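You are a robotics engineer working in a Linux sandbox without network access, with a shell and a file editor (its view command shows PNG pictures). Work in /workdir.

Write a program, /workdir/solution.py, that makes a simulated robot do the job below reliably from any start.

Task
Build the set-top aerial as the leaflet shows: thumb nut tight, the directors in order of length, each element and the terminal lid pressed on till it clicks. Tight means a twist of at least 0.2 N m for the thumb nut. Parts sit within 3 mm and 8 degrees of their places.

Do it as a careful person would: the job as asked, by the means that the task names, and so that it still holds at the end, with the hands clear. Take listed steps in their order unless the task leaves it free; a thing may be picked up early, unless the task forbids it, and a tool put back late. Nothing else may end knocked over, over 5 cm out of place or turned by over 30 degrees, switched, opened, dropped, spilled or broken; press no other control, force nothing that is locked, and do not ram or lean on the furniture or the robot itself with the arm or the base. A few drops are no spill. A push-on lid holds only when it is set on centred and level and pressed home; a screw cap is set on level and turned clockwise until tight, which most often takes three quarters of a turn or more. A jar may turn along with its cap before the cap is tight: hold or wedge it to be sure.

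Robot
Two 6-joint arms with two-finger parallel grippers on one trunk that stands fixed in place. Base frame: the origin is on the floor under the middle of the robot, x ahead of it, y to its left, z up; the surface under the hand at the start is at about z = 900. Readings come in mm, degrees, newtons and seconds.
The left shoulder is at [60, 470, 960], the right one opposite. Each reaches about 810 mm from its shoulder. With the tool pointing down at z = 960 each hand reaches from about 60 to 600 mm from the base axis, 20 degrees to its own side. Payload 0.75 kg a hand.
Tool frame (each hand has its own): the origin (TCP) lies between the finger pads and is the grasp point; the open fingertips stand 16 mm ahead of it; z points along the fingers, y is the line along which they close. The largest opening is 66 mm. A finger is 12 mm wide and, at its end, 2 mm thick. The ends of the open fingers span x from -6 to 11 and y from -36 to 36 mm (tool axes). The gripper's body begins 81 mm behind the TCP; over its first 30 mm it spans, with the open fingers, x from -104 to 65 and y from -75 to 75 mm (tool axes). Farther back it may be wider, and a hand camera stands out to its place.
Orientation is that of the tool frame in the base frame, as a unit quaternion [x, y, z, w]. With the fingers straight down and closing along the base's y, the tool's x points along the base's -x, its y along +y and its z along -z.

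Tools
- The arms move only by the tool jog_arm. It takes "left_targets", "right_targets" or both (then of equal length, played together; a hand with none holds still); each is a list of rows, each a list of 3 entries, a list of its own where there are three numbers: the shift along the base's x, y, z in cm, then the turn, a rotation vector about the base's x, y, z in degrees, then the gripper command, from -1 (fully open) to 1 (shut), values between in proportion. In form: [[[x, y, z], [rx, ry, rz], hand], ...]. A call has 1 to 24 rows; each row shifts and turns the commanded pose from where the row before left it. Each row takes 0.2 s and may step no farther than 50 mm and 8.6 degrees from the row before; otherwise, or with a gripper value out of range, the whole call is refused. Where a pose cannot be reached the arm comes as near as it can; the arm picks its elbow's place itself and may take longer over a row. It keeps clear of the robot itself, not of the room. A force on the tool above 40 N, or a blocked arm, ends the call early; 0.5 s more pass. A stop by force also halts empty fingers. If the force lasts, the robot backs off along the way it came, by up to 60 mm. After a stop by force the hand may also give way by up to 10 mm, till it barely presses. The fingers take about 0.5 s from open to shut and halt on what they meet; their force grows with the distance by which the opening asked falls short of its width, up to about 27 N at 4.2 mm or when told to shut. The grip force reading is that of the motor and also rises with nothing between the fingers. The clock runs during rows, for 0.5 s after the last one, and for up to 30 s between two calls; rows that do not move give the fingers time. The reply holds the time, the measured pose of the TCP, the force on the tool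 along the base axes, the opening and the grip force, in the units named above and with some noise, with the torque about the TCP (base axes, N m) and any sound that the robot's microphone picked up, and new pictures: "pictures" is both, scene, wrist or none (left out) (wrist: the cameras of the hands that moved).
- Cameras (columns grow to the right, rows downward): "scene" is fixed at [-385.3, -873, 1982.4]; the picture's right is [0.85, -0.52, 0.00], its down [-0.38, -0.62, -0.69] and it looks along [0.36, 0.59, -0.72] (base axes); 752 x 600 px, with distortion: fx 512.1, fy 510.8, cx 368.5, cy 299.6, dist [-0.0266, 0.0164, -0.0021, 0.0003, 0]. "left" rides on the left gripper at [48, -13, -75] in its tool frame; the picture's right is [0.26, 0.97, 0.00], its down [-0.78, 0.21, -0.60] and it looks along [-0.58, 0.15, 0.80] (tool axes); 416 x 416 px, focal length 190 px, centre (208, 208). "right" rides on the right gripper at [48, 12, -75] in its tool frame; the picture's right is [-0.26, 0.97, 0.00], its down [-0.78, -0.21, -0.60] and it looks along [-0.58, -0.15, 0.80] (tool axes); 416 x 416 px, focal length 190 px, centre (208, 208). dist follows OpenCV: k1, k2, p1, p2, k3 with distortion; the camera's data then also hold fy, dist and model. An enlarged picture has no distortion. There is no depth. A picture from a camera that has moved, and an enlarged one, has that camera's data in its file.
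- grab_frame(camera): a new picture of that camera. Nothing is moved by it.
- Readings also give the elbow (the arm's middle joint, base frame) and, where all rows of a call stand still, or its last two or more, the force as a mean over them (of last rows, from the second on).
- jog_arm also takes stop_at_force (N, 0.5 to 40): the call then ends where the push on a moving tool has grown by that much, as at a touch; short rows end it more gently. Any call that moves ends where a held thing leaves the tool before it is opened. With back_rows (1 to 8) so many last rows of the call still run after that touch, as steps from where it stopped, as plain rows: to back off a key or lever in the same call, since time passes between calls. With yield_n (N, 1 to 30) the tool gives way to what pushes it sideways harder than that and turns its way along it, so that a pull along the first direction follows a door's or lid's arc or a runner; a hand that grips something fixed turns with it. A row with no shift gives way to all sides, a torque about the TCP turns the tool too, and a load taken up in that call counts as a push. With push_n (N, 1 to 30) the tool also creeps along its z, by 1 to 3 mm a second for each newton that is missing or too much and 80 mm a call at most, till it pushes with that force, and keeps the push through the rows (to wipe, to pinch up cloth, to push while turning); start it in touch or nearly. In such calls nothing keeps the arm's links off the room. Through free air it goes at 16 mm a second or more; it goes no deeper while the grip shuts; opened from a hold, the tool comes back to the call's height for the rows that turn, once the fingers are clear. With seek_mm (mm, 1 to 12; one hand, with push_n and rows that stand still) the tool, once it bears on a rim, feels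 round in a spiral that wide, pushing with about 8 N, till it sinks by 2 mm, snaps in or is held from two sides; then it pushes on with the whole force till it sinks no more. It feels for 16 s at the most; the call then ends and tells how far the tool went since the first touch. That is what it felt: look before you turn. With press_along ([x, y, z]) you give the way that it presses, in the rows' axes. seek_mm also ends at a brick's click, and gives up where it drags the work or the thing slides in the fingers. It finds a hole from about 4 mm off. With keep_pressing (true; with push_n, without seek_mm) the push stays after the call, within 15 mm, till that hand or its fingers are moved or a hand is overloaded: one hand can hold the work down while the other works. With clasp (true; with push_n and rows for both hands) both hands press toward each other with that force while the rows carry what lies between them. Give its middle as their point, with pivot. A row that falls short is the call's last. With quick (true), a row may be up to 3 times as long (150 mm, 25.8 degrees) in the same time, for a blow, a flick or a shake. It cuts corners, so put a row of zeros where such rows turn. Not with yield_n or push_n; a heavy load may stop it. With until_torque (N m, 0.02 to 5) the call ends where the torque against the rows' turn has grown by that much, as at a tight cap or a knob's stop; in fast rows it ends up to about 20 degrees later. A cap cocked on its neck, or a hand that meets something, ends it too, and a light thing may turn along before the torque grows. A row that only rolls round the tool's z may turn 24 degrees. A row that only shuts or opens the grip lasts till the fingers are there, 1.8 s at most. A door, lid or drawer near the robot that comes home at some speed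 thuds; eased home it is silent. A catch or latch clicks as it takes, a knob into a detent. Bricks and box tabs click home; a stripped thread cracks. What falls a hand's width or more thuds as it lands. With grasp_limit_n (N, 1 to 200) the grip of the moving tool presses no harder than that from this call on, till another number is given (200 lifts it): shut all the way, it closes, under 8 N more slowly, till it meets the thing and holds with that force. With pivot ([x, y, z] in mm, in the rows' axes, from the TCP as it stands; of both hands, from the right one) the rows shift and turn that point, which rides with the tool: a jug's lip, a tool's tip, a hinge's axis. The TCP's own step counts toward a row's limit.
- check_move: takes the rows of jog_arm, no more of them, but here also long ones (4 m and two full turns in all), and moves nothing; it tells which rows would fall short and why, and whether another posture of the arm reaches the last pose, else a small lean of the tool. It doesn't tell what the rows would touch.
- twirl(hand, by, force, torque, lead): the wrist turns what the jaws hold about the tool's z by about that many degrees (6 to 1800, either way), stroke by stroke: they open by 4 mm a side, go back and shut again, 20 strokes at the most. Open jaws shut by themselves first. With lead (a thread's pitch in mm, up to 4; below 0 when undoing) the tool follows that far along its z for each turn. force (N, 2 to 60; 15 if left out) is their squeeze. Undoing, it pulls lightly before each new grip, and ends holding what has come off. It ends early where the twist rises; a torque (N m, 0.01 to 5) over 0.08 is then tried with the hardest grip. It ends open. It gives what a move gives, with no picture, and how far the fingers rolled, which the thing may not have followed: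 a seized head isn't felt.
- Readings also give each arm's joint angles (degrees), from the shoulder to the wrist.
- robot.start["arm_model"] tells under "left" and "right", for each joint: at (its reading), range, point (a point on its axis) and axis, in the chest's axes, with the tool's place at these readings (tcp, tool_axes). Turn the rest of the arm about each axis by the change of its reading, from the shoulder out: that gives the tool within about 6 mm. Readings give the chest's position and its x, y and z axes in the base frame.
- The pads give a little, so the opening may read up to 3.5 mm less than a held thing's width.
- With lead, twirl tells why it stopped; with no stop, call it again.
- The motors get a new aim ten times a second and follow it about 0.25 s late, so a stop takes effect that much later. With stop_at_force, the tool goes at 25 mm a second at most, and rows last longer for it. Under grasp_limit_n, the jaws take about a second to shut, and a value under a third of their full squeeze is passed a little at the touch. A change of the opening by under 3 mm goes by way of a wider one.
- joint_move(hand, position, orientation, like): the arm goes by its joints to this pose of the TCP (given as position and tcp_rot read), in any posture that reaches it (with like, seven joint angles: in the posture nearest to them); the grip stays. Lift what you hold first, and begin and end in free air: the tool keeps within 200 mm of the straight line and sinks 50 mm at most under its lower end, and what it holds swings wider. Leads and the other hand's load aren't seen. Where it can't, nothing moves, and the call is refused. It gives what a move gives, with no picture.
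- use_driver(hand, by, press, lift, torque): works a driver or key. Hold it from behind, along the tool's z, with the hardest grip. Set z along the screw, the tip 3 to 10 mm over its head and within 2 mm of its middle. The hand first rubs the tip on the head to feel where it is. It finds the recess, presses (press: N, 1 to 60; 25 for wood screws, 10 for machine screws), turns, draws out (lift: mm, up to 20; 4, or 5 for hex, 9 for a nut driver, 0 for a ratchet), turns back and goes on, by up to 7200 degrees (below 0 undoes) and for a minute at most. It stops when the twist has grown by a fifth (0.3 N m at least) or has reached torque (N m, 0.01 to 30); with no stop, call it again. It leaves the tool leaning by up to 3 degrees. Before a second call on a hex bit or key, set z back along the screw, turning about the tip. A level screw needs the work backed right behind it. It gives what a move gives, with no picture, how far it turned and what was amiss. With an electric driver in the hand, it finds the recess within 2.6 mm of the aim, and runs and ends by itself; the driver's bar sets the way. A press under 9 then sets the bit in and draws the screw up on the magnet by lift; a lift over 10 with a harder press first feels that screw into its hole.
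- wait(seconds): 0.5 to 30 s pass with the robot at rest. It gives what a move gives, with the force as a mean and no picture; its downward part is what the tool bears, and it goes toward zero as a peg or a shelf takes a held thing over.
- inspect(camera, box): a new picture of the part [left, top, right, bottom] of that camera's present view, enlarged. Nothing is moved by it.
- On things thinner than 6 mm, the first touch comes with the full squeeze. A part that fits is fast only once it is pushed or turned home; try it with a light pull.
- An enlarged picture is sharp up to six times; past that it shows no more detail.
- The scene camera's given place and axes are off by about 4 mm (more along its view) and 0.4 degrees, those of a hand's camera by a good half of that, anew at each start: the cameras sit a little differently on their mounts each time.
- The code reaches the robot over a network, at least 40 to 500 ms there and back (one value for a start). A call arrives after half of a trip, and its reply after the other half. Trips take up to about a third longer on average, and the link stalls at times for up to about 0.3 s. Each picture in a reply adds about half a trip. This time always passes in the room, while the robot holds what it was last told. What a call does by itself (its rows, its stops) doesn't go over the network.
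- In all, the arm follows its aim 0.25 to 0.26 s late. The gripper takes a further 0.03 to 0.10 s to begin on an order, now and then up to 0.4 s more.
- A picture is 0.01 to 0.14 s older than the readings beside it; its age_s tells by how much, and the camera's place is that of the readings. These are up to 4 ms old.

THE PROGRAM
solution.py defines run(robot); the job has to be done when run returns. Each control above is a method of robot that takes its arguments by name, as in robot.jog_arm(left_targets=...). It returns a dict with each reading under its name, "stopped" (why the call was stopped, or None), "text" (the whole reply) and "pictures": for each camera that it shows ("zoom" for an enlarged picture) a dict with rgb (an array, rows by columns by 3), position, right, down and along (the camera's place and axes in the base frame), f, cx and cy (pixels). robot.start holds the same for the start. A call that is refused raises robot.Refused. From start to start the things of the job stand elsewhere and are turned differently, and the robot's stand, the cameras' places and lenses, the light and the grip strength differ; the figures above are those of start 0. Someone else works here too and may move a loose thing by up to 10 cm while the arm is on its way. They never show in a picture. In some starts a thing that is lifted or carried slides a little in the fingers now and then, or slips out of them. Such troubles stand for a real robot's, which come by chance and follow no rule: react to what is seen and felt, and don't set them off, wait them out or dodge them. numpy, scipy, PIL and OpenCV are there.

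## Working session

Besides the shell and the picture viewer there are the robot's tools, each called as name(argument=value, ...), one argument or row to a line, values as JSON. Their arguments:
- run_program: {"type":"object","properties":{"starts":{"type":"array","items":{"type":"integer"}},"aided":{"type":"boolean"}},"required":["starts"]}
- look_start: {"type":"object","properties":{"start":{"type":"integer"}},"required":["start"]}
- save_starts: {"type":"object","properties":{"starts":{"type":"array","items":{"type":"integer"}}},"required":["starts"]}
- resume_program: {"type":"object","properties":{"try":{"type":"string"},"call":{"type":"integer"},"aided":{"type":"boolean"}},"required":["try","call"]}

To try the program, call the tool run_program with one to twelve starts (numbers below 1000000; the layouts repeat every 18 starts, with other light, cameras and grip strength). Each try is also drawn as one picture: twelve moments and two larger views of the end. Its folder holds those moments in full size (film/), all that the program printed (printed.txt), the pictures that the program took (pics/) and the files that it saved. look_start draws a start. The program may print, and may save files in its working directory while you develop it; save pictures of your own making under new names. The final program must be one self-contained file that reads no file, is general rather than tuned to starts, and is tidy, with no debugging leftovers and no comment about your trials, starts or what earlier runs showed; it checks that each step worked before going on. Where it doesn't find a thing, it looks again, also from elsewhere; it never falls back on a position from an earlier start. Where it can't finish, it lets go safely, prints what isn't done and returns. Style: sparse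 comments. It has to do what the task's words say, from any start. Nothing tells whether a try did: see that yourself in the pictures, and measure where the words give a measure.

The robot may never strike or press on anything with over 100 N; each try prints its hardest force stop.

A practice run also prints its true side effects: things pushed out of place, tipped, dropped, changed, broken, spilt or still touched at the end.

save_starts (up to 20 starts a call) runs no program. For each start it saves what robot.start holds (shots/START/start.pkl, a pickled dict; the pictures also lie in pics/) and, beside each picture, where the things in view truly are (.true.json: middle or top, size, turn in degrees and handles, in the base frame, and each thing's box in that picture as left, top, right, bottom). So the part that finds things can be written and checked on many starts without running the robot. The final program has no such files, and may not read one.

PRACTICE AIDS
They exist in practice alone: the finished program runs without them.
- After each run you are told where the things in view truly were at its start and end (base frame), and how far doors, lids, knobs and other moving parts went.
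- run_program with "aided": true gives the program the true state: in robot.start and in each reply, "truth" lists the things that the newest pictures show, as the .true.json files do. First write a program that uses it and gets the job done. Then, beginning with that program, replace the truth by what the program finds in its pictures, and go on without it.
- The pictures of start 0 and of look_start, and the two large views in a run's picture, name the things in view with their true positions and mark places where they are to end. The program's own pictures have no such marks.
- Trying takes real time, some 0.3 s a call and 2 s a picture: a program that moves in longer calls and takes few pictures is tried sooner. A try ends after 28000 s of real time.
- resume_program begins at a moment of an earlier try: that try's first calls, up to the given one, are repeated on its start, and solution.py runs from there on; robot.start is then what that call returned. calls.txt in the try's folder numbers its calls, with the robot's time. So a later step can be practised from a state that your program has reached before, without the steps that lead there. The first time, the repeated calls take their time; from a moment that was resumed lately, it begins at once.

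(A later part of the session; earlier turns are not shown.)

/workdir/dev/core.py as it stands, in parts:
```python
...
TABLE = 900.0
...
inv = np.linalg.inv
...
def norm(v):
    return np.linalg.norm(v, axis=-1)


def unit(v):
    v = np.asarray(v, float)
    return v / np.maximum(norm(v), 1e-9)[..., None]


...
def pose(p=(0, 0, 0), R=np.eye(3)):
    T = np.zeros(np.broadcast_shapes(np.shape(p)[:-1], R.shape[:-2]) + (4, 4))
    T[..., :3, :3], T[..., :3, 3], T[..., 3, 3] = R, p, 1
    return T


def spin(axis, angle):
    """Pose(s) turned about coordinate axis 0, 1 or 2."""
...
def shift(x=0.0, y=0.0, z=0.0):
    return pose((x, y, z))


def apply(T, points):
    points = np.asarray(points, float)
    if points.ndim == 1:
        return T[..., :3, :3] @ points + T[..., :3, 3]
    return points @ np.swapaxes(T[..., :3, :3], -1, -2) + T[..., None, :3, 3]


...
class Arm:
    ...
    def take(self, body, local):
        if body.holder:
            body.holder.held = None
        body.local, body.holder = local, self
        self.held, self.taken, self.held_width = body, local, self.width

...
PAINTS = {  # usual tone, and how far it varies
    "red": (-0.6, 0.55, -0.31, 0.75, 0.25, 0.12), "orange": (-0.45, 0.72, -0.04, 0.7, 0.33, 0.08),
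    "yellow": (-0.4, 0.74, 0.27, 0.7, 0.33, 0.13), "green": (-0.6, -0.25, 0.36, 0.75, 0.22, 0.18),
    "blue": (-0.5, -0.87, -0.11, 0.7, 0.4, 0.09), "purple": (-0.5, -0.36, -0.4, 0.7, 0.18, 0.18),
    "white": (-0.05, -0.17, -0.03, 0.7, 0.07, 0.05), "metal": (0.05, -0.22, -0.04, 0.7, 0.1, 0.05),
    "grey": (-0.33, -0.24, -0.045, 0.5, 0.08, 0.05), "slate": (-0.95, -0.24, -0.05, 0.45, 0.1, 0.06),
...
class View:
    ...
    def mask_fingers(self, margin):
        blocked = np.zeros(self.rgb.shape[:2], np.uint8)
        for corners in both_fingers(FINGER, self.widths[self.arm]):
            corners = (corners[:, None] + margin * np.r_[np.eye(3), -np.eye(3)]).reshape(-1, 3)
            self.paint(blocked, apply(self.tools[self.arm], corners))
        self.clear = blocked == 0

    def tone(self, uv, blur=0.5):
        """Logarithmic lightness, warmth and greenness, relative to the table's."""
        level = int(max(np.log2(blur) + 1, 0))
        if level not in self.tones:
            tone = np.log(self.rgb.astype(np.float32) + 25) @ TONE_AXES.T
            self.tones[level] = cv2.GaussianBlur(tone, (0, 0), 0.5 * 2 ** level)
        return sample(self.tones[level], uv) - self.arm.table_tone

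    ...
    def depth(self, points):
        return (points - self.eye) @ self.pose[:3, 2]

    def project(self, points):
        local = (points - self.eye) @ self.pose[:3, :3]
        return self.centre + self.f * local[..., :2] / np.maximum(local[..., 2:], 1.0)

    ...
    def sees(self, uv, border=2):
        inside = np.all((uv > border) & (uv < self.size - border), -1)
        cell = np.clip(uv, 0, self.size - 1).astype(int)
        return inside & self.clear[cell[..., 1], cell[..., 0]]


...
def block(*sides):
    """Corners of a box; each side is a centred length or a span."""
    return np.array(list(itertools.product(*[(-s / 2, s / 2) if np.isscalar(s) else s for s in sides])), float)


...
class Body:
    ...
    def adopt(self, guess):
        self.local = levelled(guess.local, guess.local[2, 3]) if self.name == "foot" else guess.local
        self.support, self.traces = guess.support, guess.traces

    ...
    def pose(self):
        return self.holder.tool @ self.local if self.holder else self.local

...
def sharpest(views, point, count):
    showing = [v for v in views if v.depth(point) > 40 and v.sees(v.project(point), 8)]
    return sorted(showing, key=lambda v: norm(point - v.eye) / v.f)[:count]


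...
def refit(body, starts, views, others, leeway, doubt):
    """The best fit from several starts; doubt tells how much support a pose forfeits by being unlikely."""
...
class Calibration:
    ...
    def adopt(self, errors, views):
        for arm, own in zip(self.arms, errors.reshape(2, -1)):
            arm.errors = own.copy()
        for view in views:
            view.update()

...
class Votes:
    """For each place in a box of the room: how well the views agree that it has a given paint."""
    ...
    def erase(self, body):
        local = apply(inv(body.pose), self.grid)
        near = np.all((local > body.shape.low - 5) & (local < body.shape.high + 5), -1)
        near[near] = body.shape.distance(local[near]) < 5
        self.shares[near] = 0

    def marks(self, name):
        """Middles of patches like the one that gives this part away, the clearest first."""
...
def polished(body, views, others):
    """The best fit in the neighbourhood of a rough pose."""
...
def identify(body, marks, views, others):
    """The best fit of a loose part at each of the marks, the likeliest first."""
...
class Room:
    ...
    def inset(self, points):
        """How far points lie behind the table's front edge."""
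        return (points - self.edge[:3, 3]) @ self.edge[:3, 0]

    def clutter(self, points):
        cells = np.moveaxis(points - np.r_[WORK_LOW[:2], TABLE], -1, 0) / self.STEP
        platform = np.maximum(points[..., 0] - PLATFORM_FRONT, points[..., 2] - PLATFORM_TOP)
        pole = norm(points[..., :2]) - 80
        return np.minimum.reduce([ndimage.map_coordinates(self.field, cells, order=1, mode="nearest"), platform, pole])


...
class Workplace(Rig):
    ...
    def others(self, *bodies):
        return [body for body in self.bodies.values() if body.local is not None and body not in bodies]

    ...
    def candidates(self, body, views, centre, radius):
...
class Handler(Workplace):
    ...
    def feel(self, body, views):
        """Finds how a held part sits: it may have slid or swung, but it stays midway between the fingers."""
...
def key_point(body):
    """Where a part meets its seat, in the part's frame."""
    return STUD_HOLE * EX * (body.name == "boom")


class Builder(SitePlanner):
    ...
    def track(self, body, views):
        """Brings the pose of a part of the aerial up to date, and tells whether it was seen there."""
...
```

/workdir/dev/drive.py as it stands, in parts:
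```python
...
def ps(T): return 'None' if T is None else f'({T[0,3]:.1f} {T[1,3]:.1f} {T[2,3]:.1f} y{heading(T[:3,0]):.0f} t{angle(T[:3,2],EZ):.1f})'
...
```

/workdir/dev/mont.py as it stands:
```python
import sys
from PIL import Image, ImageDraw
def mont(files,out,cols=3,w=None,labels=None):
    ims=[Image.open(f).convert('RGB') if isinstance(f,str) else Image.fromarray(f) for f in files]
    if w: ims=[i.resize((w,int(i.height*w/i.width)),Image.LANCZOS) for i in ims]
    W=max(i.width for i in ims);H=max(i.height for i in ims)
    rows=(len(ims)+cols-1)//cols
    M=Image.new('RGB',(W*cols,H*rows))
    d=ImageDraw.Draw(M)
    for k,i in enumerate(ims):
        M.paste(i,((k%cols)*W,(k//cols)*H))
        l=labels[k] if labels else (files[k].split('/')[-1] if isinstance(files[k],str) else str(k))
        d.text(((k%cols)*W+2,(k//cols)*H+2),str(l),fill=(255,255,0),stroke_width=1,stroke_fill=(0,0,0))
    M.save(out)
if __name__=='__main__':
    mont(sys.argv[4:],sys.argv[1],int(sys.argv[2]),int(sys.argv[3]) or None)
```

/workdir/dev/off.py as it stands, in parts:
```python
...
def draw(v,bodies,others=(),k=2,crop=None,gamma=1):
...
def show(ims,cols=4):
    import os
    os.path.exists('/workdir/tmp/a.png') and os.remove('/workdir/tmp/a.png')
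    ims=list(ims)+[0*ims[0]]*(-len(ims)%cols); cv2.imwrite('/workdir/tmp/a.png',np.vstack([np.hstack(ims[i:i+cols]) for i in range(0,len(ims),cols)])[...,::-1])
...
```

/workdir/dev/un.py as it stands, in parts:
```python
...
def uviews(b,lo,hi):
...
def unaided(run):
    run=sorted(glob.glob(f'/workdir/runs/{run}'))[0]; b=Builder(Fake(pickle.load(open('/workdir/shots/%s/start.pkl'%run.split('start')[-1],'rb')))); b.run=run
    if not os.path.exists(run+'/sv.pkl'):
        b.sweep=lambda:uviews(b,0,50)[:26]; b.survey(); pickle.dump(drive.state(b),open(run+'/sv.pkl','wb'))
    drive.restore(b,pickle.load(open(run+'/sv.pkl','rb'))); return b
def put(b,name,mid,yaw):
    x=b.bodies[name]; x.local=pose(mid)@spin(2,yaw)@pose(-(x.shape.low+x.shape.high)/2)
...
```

View /workdir/tmp/a.png

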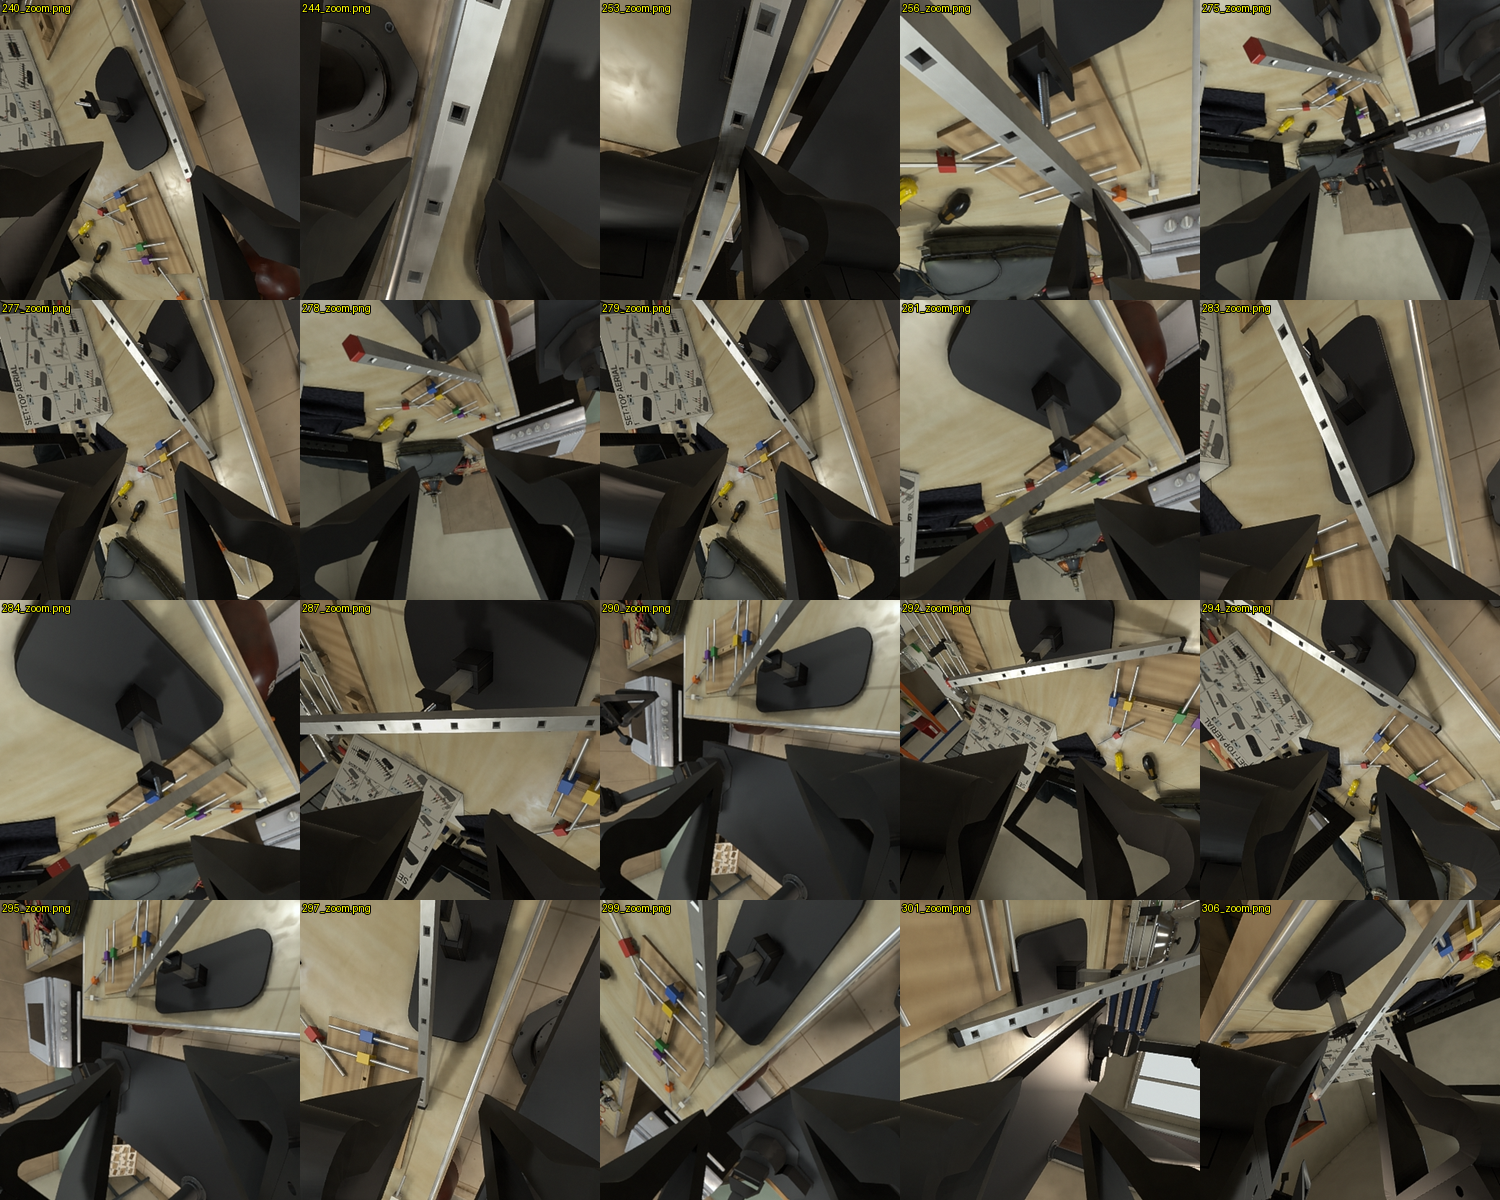

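```bash
cd /workdir/dev; sed -n 215,250p ../runs/032_start1802/calls.txt | tr '\n' ';'; cat > t.py <<'E'
from un import *
b=unaided('032_start1802'); B=b.bodies
V={v.n:v for v in uviews(b,235,290)}
print([(n,v.arm.name,v.amb,ps(v.tools[v.arm])) for n,v in V.items()])
put(b,'foot',(370.5,78,923),-85); put(b,'mast',(370.5,78,975),-85)
put(b,'red',(591,279,911),-124);put(b,'white',(344,542,911),176)
b.fitted=[B['mast']]
print(b.track(B['mast'],[V[235],V[237]]),ps(B['mast'].pose),B['mast'].support)
boom=B['boom']; arm=V[253].arm
uviews(b,999,256)
g=polished(boom,[V[238],V[240],V[244]],b.others(boom)); print('on table',ps(g.pose),g.support)
loc=inv(V[244].tools[arm]@shift(z=35))@g.pose
arm.take(boom,loc); print('assumed',ps(boom.pose),'stud hole',apply(boom.pose,key_point(boom)))
V[253].widths[arm]=14.5; V[253].mask_fingers(1); V[256].widths[arm]=14.5
ims=[draw(V[n],[boom,B['mast']]) for n in(253,256)]
b.feel(boom,[V[253],V[256]]); print('felt',ps(boom.pose),boom.support,'stud hole',apply(boom.pose,key_point(boom)))
print(b.track(B['mast'],[V[253],V[256]]),ps(B['mast'].pose),B['mast'].support)
ims+=[draw(V[n],[boom,B['mast']]) for n in(253,256)]
show(ims,2)
E
python t.py
```

```text
215 492.7 s jog_arm;216 494.9 s jog_arm;217 498.9 s jog_arm;218 504.8 s jog_arm;219 508.5 s jog_arm;220 508.8 s inspect;221 512.8 s jog_arm;222 513.1 s inspect;223 515.6 s jog_arm;224 516.6 s jog_arm;225 518.4 s jog_arm;226 519.9 s jog_arm;227 524.9 s jog_arm;228 526.3 s jog_arm;229 531.2 s jog_arm;230 532.8 s jog_arm;231 537.8 s jog_arm;232 539.1 s jog_arm;233 544.1 s jog_arm;234 545.5 s jog_arm;235 550.5 s jog_arm;236 551.8 s jog_arm;237 554.0 s jog_arm;238 555.6 s jog_arm;239 558.0 s jog_arm;240 558.3 s inspect;241 562.7 s jog_arm;242 562.9 s inspect;243 564.4 s inspect;244 564.9 s inspect;245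 568.4 s jog_arm;246 568.7 s inspect;247 571.2 s jog_arm;248 571.4 s inspect;249 572.5 s inspect;250 576.6 s jog_arm;[(235, 'left', np.False_, '(213.6 216.3 1170.0 y-146 t131.6)'), (237, 'right', np.False_, '(427.8 -144.6 1139.0 y162 t131.8)'), (238, 'right', np.False_, '(427.6 -144.8 1139.1 y162 t131.8)'), (240, 'left', np.False_, '(185.6 255.3 1154.1 y-140 t139.0)'), (244, 'left', np.True_, '(285.7 22.9 953.5 y91 t170.0)'), (253, 'left', np.False_, '(363.9 143.8 1072.5 y-85 t170.7)'), (256, 'right', np.False_, '(329.5 -41.6 1165.9 y-93 t120.9)'), (275, 'right', np.False_, '(292.7 -95.5 1272.2 y-105 t131.9)'), (277, 'left', np.False_, '(224.6 368.6 1221.7 y-140 t129.9)'), (278, 'right', np.False_, '(292.2 -96.2 1274.6 y-105 t131.6)'), (279, 'left', np.False_, '(224.5 368.6 1221.3 y-140 t129.9)'), (281, 'right', np.False_, '(280.1 -129.7 1172.0 y-121 t131.2)'), (283, 'left', np.False_, '(275.4 342.7 1137.3 y-134 t132.2)'), (284, 'right', np.False_, '(280.0 -129.8 1171.7 y-121 t131.1)'), (287, 'left', np.False_, '(284.6 237.8 1165.0 y-178 t132.8)'), (290, 'right', np.False_, '(224.4 -112.2 1216.1 y4 t130.1)')]
True (369.2 78.9 912.4 y-85 t0.2) 0.5577347534008833
on table (284.4 42.7 900.1 y-89 t0.4) 0.6221400661412033
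assumed (366.5 130.3 1053.4 y94 t0.7) stud hole [ 370.4   80.5 1052.8]
felt (365.6 127.5 1049.3 y95 t0.8) 0.6483300061538864 stud hole [ 369.8   77.7 1048.6]
True (369.7 77.8 913.0 y-85 t0.3) 0.5208326572235542
```

View /workdir/tmp/a.png

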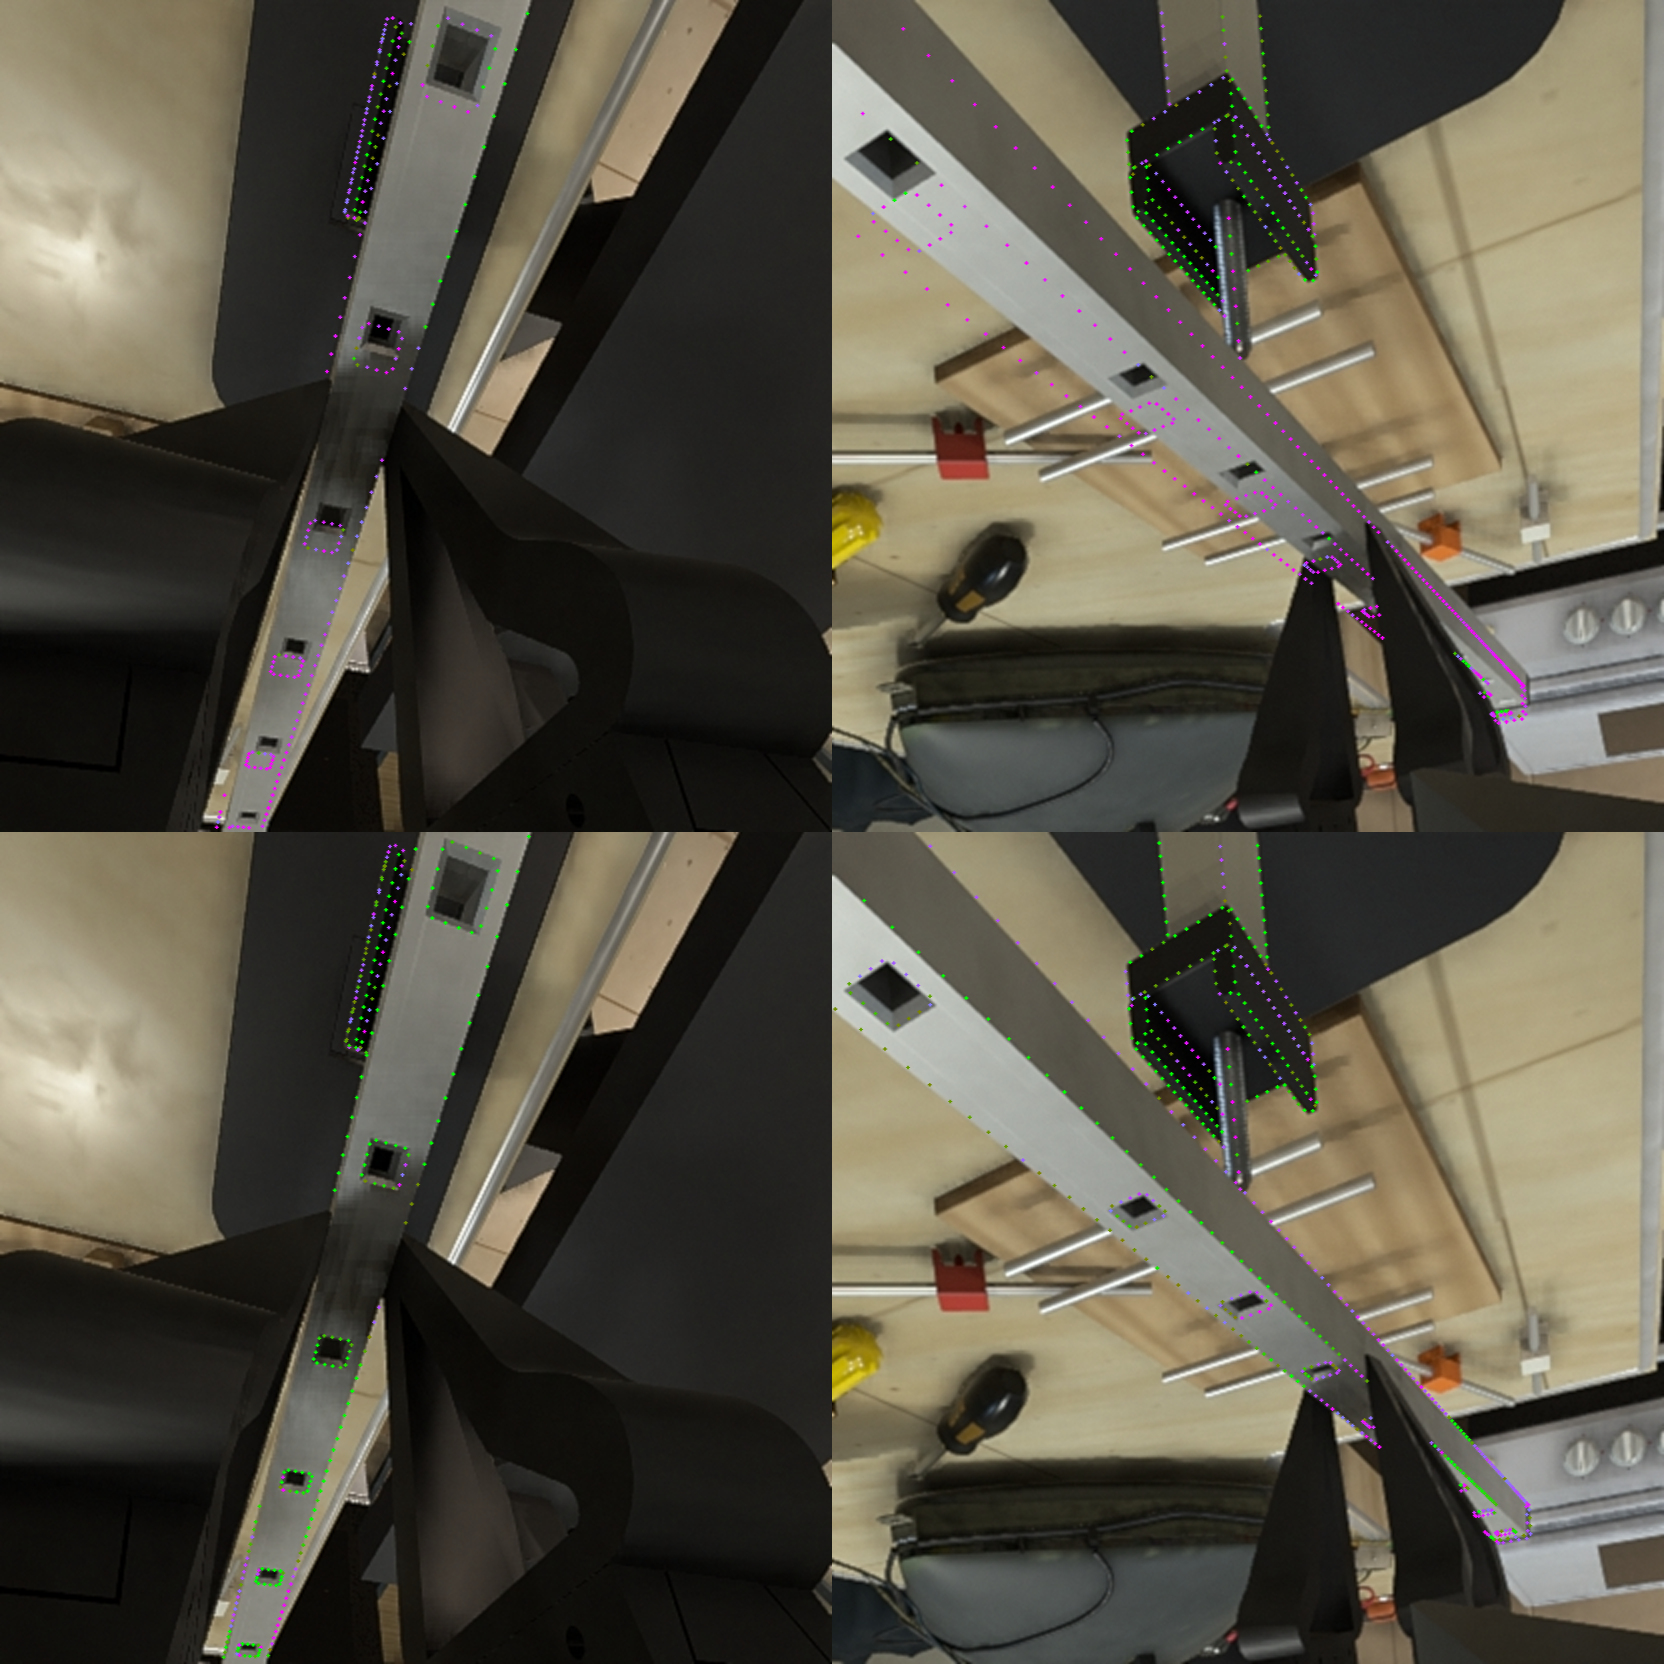

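```bash
cd /workdir/dev; cat > t.py <<'E'
from un import *
ims=[]
for run,lo,p,r in(('032_start1807',300,(395,-294,912),40),('032_start1808',540,(512,-483,923),130)):
    b=unaided(run); p=np.array(p,float)
    V=[v for v in uviews(b,lo,999) if v.sees(v.project(p),10) and v.depth(p)>0]
    print([(v.n,round(v.depth(p)/v.f,1)) for v in V])
    for v in sorted(sharpest(V,p,10),key=lambda v:v.n):
        u=v.project(p); k=150/(r*v.f/v.depth(p)); im=cv2.warpAffine(v.rgb,np.array([[k,0,150-k*u[0]],[0,k,150-k*u[1]]]),(300,300),flags=cv2.INTER_CUBIC)
        cv2.putText(im,str(v.n),(3,15),0,.5,(255,255,0)); ims.append(im)
show(ims,5)
E
python t.py
```

```text
[(301, np.float64(1.5)), (308, np.float64(1.4)), (310, np.float64(2.4)), (319, np.float64(0.9)), (321, np.float64(1.5)), (323, np.float64(0.7)), (327, np.float64(1.3)), (329, np.float64(0.2)), (332, np.float64(0.2)), (334, np.float64(0.9)), (335, np.float64(1.5)), (339, np.float64(0.9)), (341, np.float64(1.5)), (343, np.float64(0.2)), (346, np.float64(0.2)), (348, np.float64(1.2)), (352, np.float64(1.2)), (354, np.float64(1.7)), (356, np.float64(1.3)), (358, np.float64(0.2)), (361, np.float64(0.2)), (365, np.float64(1.2)), (367, np.float64(1.1)), (369, np.float64(1.1)), (371, np.float64(1.3)), (375, np.float64(0.2)), (380, np.float64(0.2)), (387, np.float64(1.9)), (395, np.float64(2.3)), (398, np.float64(0.9)), (428, np.float64(1.2)), (430, np.float64(0.8)), (433, np.float64(0.9)), (435, np.float64(0.2)), (437, np.float64(0.2)), (439, np.float64(1.2)), (440, np.float64(1.2)), (443, np.float64(1.0)), (446, np.float64(1.1)), (449, np.float64(0.2)), (452, np.float64(0.2)), (459, np.float64(1.7)), (462, np.float64(1.2)), (464, np.float64(0.2)), (466, np.float64(0.2)), (468, np.float64(1.1)), (470, np.float64(0.9)), (472, np.float64(1.1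)), (475, np.float64(1.2)), (480, np.float64(0.2)), (484, np.float64(0.2)), (487, np.float64(2.1)), (491, np.float64(2.3)), (500, np.float64(1.9)), (503, np.float64(0.8)), (524, np.float64(4.0))]
[(544, np.float64(1.8)), (547, np.float64(1.1)), (548, np.float64(1.5)), (549, np.float64(1.1)), (551, np.float64(2.6)), (553, np.float64(1.8)), (558, np.float64(1.0)), (560, np.float64(1.0)), (563, np.float64(1.1)), (567, np.float64(1.2)), (570, np.float64(1.1)), (573, np.float64(0.9)), (575, np.float64(1.2)), (577, np.float64(1.2)), (581, np.float64(0.9)), (585, np.float64(1.3)), (587, np.float64(0.9)), (590, np.float64(1.4)), (593, np.float64(1.3)), (595, np.float64(1.5)), (597, np.float64(0.8)), (602, np.float64(1.3)), (606, np.float64(1.9)), (608, np.float64(2.1)), (612, np.float64(2.8)), (621, np.float64(2.8)), (645, np.float64(1.1)), (647, np.float64(1.2)), (651, np.float64(1.1)), (654, np.float64(1.0)), (656, np.float64(0.9)), (658, np.float64(1.2)), (662, np.float64(1.1)), (665, np.float64(1.0)), (667, np.float64(1.4)), (670, np.float64(0.8)), (675, np.float64(1.3)), (679, np.float64(1.4)), (681, np.float64(1.5)), (683, np.float64(0.8)), (686, np.float64(1.4)), (688, np.float64(1.7)), (693, np.float64(2.3)), (704, np.float64(2.8)), (710, np.float64(2.7)), (722, np.float64(4.1)), (730, np.float64(4.3))]
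```

View /workdir/tmp/a.png

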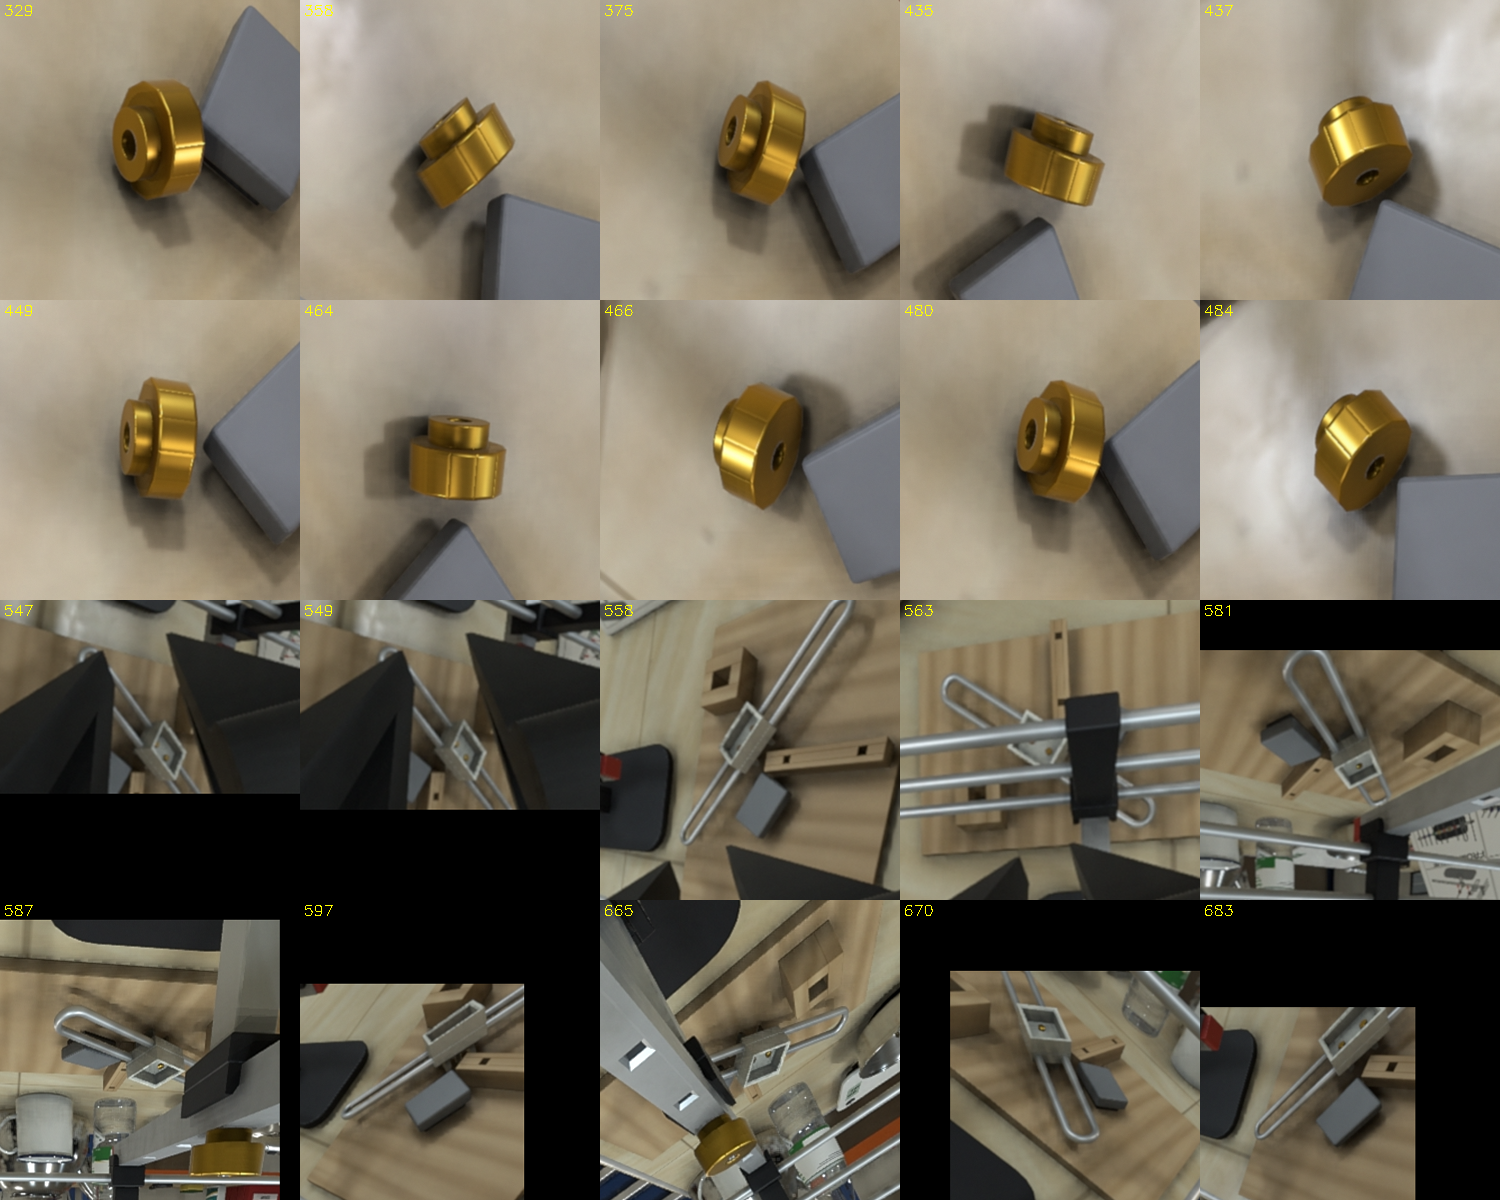

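```bash
cd /workdir/runs/032_start1800; python - <<'E'
L=[l.split() for l in open('calls.txt')]
s=''.join({'jog_arm':'j','inspect':'I','wait':'w','grab_frame':'g'}.get(l[3],'?') if len(l)>3 else '?' for l in L)
print(s[230:1150].replace('www','W'))
print([ ' '.join(l) for l in L if len(l)>4][:10])
E
ls pics | grep png | sort -n | sed 's/_zoom.png//' | tail -n +70| head -75| tr '\n' ' '
```

```text
jjjjjjjjjjjjIjjjIjjjjjjjjjjjjjjjjjjjjjjjjjjjjjjIIjjjjjjjjjjjjjjWjWjWjWjWjWjWjWjjjjjjjjjjjWjWjWjWjjjjjjIIjjjjWjjjjjjjjjjWjjjjjjjjjjWjWjWjjjjjjIIjjjjWjjjjjjjjjjWjWjjjjjjjjjjWjWjjjjjjIIjjjjWjjjjjjjjjIjjIIjIjIjIjjjIjjIjjjjWjjjjjjjjjjWjWjjjjjjjjjjWjjjjjjIjjjIjjjjWjWjWjjjjjjjjjjWjjjjjjjjjjWjWjWjjjjjjIIjjjjWjjjjjjjjjjWjWjjjjjjjjjjjjjjjjIIjjjjWjWjWjWjjjjjjjjjjWjjjjjjjjjjjjjjjjIIjjjjWjWjjjjjjjjjjjWjjjjjjjjjjWjjjjjjIIjjjjWjWjjjjjjjjjIjIIjIjIjIjIjjIjjjjWjWjjjjjjjjjjjjWjjjjjjjjjjjjjjjIIjjjjWjjjjjjjjjjWjjjjjjjjjjjWjWjWjWjjjjjIIjjjjWjjjjjjjjjjjjjjjjjjjWjWjjjjjIIjjjjjWjjjjjjjjjjWjjjjjjjjjjjjjjjIIjjjjWjjjjjjjjjjWjjjjjjjjjjWjjjjjjIIjjjjWjjjjjjjjIjjIIIjIjIjIjIjjjjjWjjjjjjjjjjWjWjWjWjjjjjjjjjjjjjjIIjjjjWjWjjjjjjjjjjWjWjjjjjjjjjjjjjjjIIjjjjWjWjWjjjjjjjjjjWjWjWjWjW
[]
245 247 279 283 317 318 399 400 449 450 500 501 518 522 523 525 527 529 533 536 581 586 643 644 686 687 737 738 783 784 806 808 809 811 813 815 817 820 863 864 917 918 958 959 996 997 1038 1039 1055 1058 1059 1060 1062 1064 1066 1068 1117 1118 1163 1164 1219 1222 1223 1224 1227 1229 1231 1233 1235 1242 1244 1246 1247 1249 1262 
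```

```bash
cd /workdir/runs/032_start1800/pics; python /workdir/dev/mont.py /workdir/tmp/a.png 5 300 $(for n in 283 318 400 450 501 536 644 738 820 918 997 1068 1118 1164 1235; do echo ${n}_zoom.png; done); cd /workdir/dev; cat > t.py <<'E'
from un import *
b=unaided('032_start1800'); B=b.bodies
V={v.n:v for v in uviews(b,240,1240)}
put(b,'foot',(401,-114,923),-124); put(b,'mast',(401,-114,975),-124); put(b,'boom',(428,-72,1015),56); put(b,'nut',(401,-114,1035),0)
for p in[(279,283),(317,318),(399,400),(449,450),(500,501),(533,536),(581,586),(643,644),(737,738),(817,820),(917,918),(996,997),(1066,1068),(1117,1118),(1163,1164)]:
    v=[V[n] for n in p]; nut=B['nut']
    for x in v: x.widths[v[0].arm]=40.8
    v[0].mask_fingers(1)
    g=refit(nut,[pose(d)@nut.local@spin(2,a) for d in block(6,6,2) for a in(0,15)],v,b.others(nut),(4,4,3,1,1,3),lambda _:0); nut.adopt(g)
    h=refit(B['boom'],[pose((*g.pose[:2,3],1007))@spin(2,a)@shift(50) for a in range(40,80,5)],v,b.others(B['boom']),(4,4,3,1,1,3),lambda _:0)
    print(p,v[0].arm.name,ps(v[0].tools[v[0].arm]),ps(g.pose),round(g.support,2),ps(h.pose),round(h.support,2))
E
python t.py
```

```text
(279, 283) right (405.3 -111.5 1064.0 y16 t179.6) (404.8 -112.4 1027.3 y-0 t0.7) 0.64 (428.8 -68.8 1007.6 y65 t0.4) 0.36
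(317, 318) right (404.7 -110.9 1060.8 y16 t179.6) (404.5 -112.4 1025.1 y-1 t1.1) 0.64 (427.7 -68.6 1009.8 y60 t1.2) 0.51
(399, 400) right (406.0 -111.5 1057.5 y16 t179.9) (404.5 -112.4 1023.6 y17 t1.3) 0.6 (431.9 -71.2 1007.7 y56 t1.1) 0.76
(449, 450) right (405.3 -109.9 1056.9 y16 t179.8) (402.7 -111.2 1023.8 y18 t1.4) 0.63 (430.3 -70.2 1007.8 y56 t1.4) 0.74
(500, 501) right (403.0 -109.9 1059.3 y16 t179.7) (404.5 -112.3 1023.8 y18 t1.4) 0.66 (431.8 -71.1 1007.7 y56 t1.1) 0.75
(533, 536) right (405.3 -110.7 1065.2 y16 t179.6) (404.5 -112.1 1023.3 y18 t1.8) 0.55 (431.8 -71.2 1007.4 y56 t1.2) 0.79
(581, 586) right (405.6 -110.9 1057.0 y16 t179.9) (404.3 -112.4 1023.9 y17 t2.0) 0.59 (431.7 -71.2 1008.0 y56 t1.1) 0.76
(643, 644) right (405.3 -111.1 1057.1 y16 t179.9) (404.6 -112.7 1023.6 y17 t2.2) 0.59 (431.9 -71.4 1007.8 y56 t1.1) 0.76
(737, 738) right (405.2 -110.6 1056.2 y16 t180.0) (403.2 -111.6 1023.6 y16 t2.3) 0.61 (430.8 -70.5 1007.8 y56 t1.2) 0.77
(817, 820) right (406.5 -110.1 1063.3 y15 t179.6) (404.3 -112.4 1023.4 y15 t1.9) 0.64 (431.6 -71.2 1007.6 y56 t1.1) 0.76
(917, 918) right (404.1 -110.5 1056.8 y17 t179.9) (401.0 -111.4 1023.8 y13 t1.9) 0.61 (429.0 -70.7 1007.8 y56 t1.4) 0.72
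(996, 997) right (403.5 -110.4 1054.4 y16 t179.5) (402.2 -112.2 1023.8 y12 t1.7) 0.6 (429.8 -71.3 1007.7 y56 t1.2) 0.72
(1066, 1068) right (400.7 -108.0 1064.3 y16 t179.5) (402.6 -112.1 1023.7 y11 t1.4) 0.66 (430.3 -71.2 1007.7 y56 t1.1) 0.72
(1117, 1118) right (404.6 -110.4 1057.5 y16 t179.9) (402.3 -112.0 1023.9 y10 t1.3) 0.67 (429.9 -71.3 1007.9 y56 t1.2) 0.71
(1163, 1164) right (403.3 -111.7 1056.9 y16 t179.9) (402.2 -113.0 1023.9 y10 t1.0) 0.63 (429.1 -71.4 1008.3 y57 t0.6) 0.75
```

View /workdir/tmp/a.png

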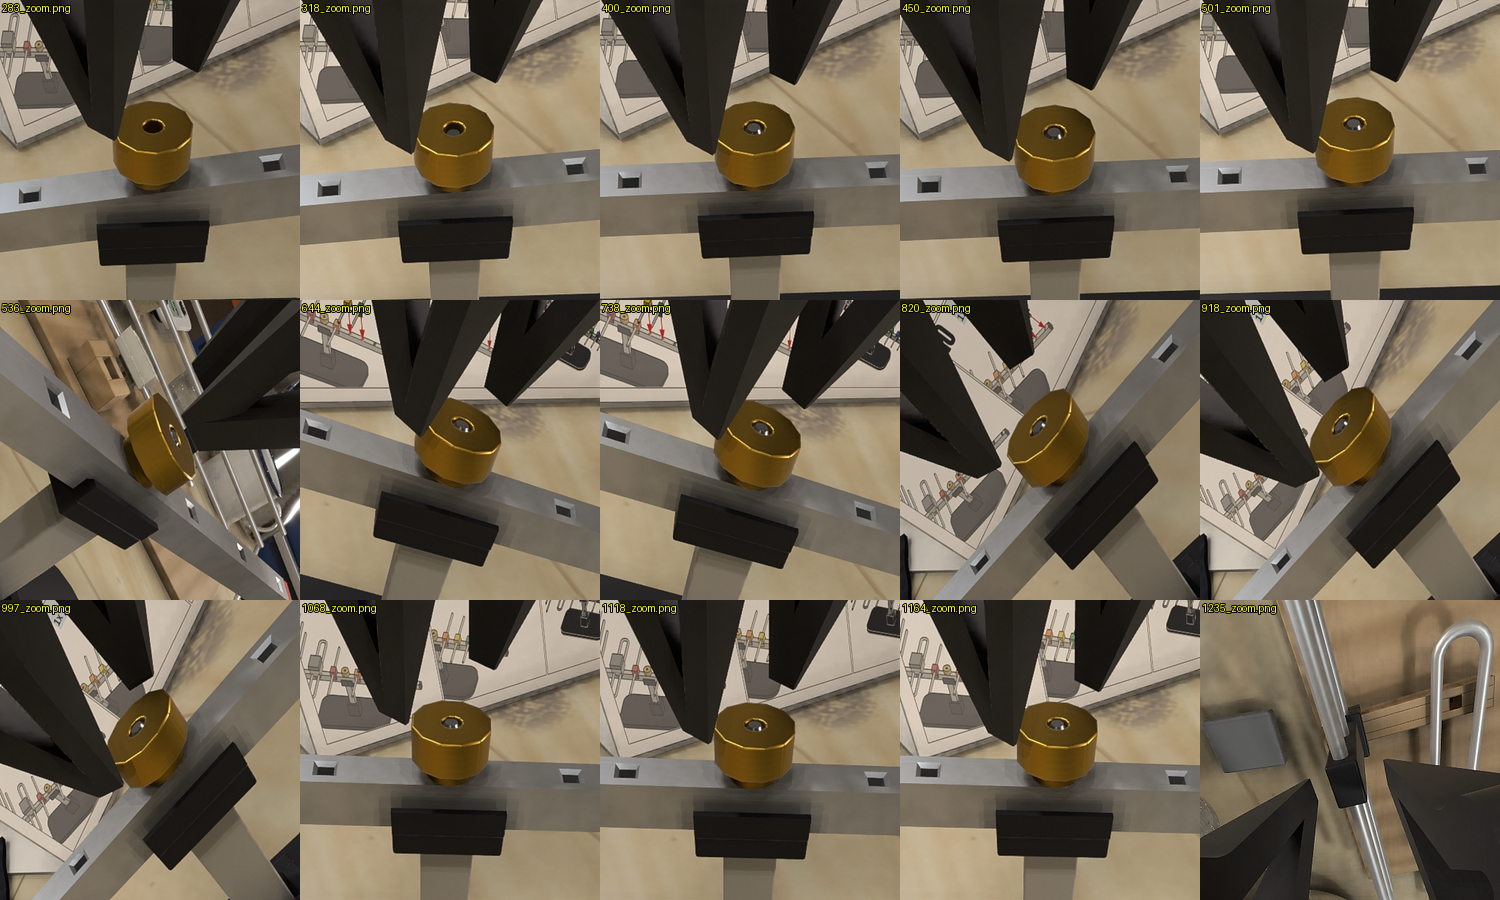

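```bash
cd /workdir/dev; cat > t.py <<'E'
from un import *
b=unaided('032_start1807'); B=b.bodies
put(b,'foot',(373,-102,923),80); put(b,'mast',(373,-102,975),80); put(b,'boom',(382,-51,1012),80); put(b,'lid',(413,-333,908),-121); put(b,'dipole',(379,-396,923),36)
V={v.n:v for v in uviews(b,300,490)}; nut=B['nut']; ims=[]
for wide,close in(((319,321,323,327),(329,332)),((334,335,339,341),(343,346)),((348,352,354,356),(358,361)),((428,430,433),(435,437))):
    W=[V[n] for n in wide]; C=[V[n] for n in close]
    c=b.candidates(nut,W,np.array([400,-270,915.]),230); print([(ps(g.pose),round(g.support,2),round(g.score,2)) for g in c[:2]])
    g=polished(c[0],C,b.others(nut)); print('  ',ps(g.pose),round(g.support,2),round(g.score,2),[v.amb for v in C]); ims+=[draw(v,[g],crop=300) for v in C]
show(ims,4)
b=unaided('032_start1808'); B=b.bodies; d=np.array([1,6,0])
put(b,'foot',d+(459,-239,923),93); put(b,'mast',d+(459,-240,975),93); put(b,'boom',d+(457,-191,1017),92); put(b,'nut',d+(459,-241,1031),0); put(b,'reflector',d+(465,-402,1050),92)
V={v.n:v for v in uviews(b,540,690)}; x=B['dipole']; N=list(V)
print(b.room.clutter(np.array([[512,-483,930.]])))
for hi in(563,575,587,597):
    W=[V[n] for n in N if n<=hi][-16:]; centre=np.array([470,-380,915.]); radius=230
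    votes=Votes(W,[PAINTS['white']],np.r_[centre[:2]-radius,TABLE+3],np.r_[centre[:2]+radius,TABLE+165],5)
    for o in b.others(x): votes.erase(o)
    m=votes.marks('dipole'); m=m[(b.room.clutter(m)>0)&(b.room.inset(m)>-12)]; print(hi,[(i,q) for i,q in enumerate(m) if norm(q-(512,-483,930))<30],m[:6].tolist())
    print('   ',[(ps(g.pose),round(g.support,2),round(g.score,2)) for g in identify(x,np.array([[512,-483,930.]]),W,b.others(x))])
for n in(558,581,587,665,670):
    v=V[n]; print(n,v.amb,v.tone(v.project(np.array([512,-483,928.])+unit(v.eye*(1,1,0)-(512,-483,0))*17)))
E
python t.py
```

```text
[('(398.5 -299.2 899.6 y-155 t0.5)', np.float64(0.34), np.float64(0.59)), ('(369.2 -338.5 951.7 y-151 t161.4)', np.float64(0.09), np.float64(-0.13))]
   (397.2 -296.8 902.2 y-149 t3.9) 0.37 0.45 [np.False_, np.False_]
[('(398.7 -298.3 900.3 y-161 t1.1)', np.float64(0.39), np.float64(0.65))]
   (397.7 -297.5 902.3 y-147 t4.2) 0.35 0.43 [np.False_, np.False_]
[('(397.2 -298.6 901.8 y119 t1.5)', np.float64(0.34), np.float64(0.52)), ('(367.4 -281.4 925.5 y-154 t8.4)', np.float64(0.14), np.float64(0.19))]
   (397.7 -299.1 903.7 y119 t3.8) 0.33 0.37 [np.False_, np.False_]
[('(398.0 -296.3 902.4 y-42 t4.8)', np.float64(0.43), np.float64(0.68)), ('(347.2 -270.7 931.6 y77 t40.6)', np.float64(0.11), np.float64(0.08))]
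   (397.3 -296.8 900.1 y-23 t0.1) 0.25 0.33 [np.False_, np.False_]
[185.]
563 [(7, array([ 520., -480.,  933.]))] [[450.0, -170.0, 1038.0], [680.0, -290.0, 1008.0], [685.0, -230.0, 1038.0], [685.0, -245.0, 993.0], [685.0, -195.0, 913.0], [480.0, -165.0, 1003.0]]
    [('(516.6 -485.2 918.7 y55 t13.5)', np.float64(0.45), np.float64(0.66))]
575 [(7, array([ 520., -480.,  933.]))] [[450.0, -170.0, 1038.0], [680.0, -290.0, 1008.0], [685.0, -230.0, 1038.0], [685.0, -245.0, 993.0], [685.0, -195.0, 913.0], [480.0, -165.0, 1003.0]]
    [('(516.5 -485.1 918.7 y55 t13.5)', np.float64(0.45), np.float64(0.68))]
587 [(14, array([ 515., -480.,  938.]))] [[675.0, -295.0, 1013.0], [680.0, -230.0, 1038.0], [650.0, -250.0, 1043.0], [685.0, -230.0, 1053.0], [685.0, -275.0, 988.0], [450.0, -165.0, 1038.0]]
    [('(516.0 -485.4 919.6 y-125 t13.6)', np.float64(0.46), np.float64(0.66))]
597 [(29, array([ 515., -480.,  938.])), (30, array([ 525., -495.,  943.])), (77, array([ 500., -460.,  923.]))] [[490.0, -205.0, 983.0], [480.0, -165.0, 973.0], [455.0, -165.0, 1033.0], [490.0, -220.0, 988.0], [480.0, -185.0, 998.0], [685.0, -540.0, 988.0]]
    [('(516.6 -485.0 918.2 y-125 t13.1)', np.float64(0.4), np.float64(0.59))]
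558 False [-0.9  0.  -0. ]
581 False [-0.6 -0.1 -0. ]
587 False [-0.8 -0.1 -0. ]
665 False [-0.7  0.  -0. ]
670 False [-0.6 -0.  -0. ]
```

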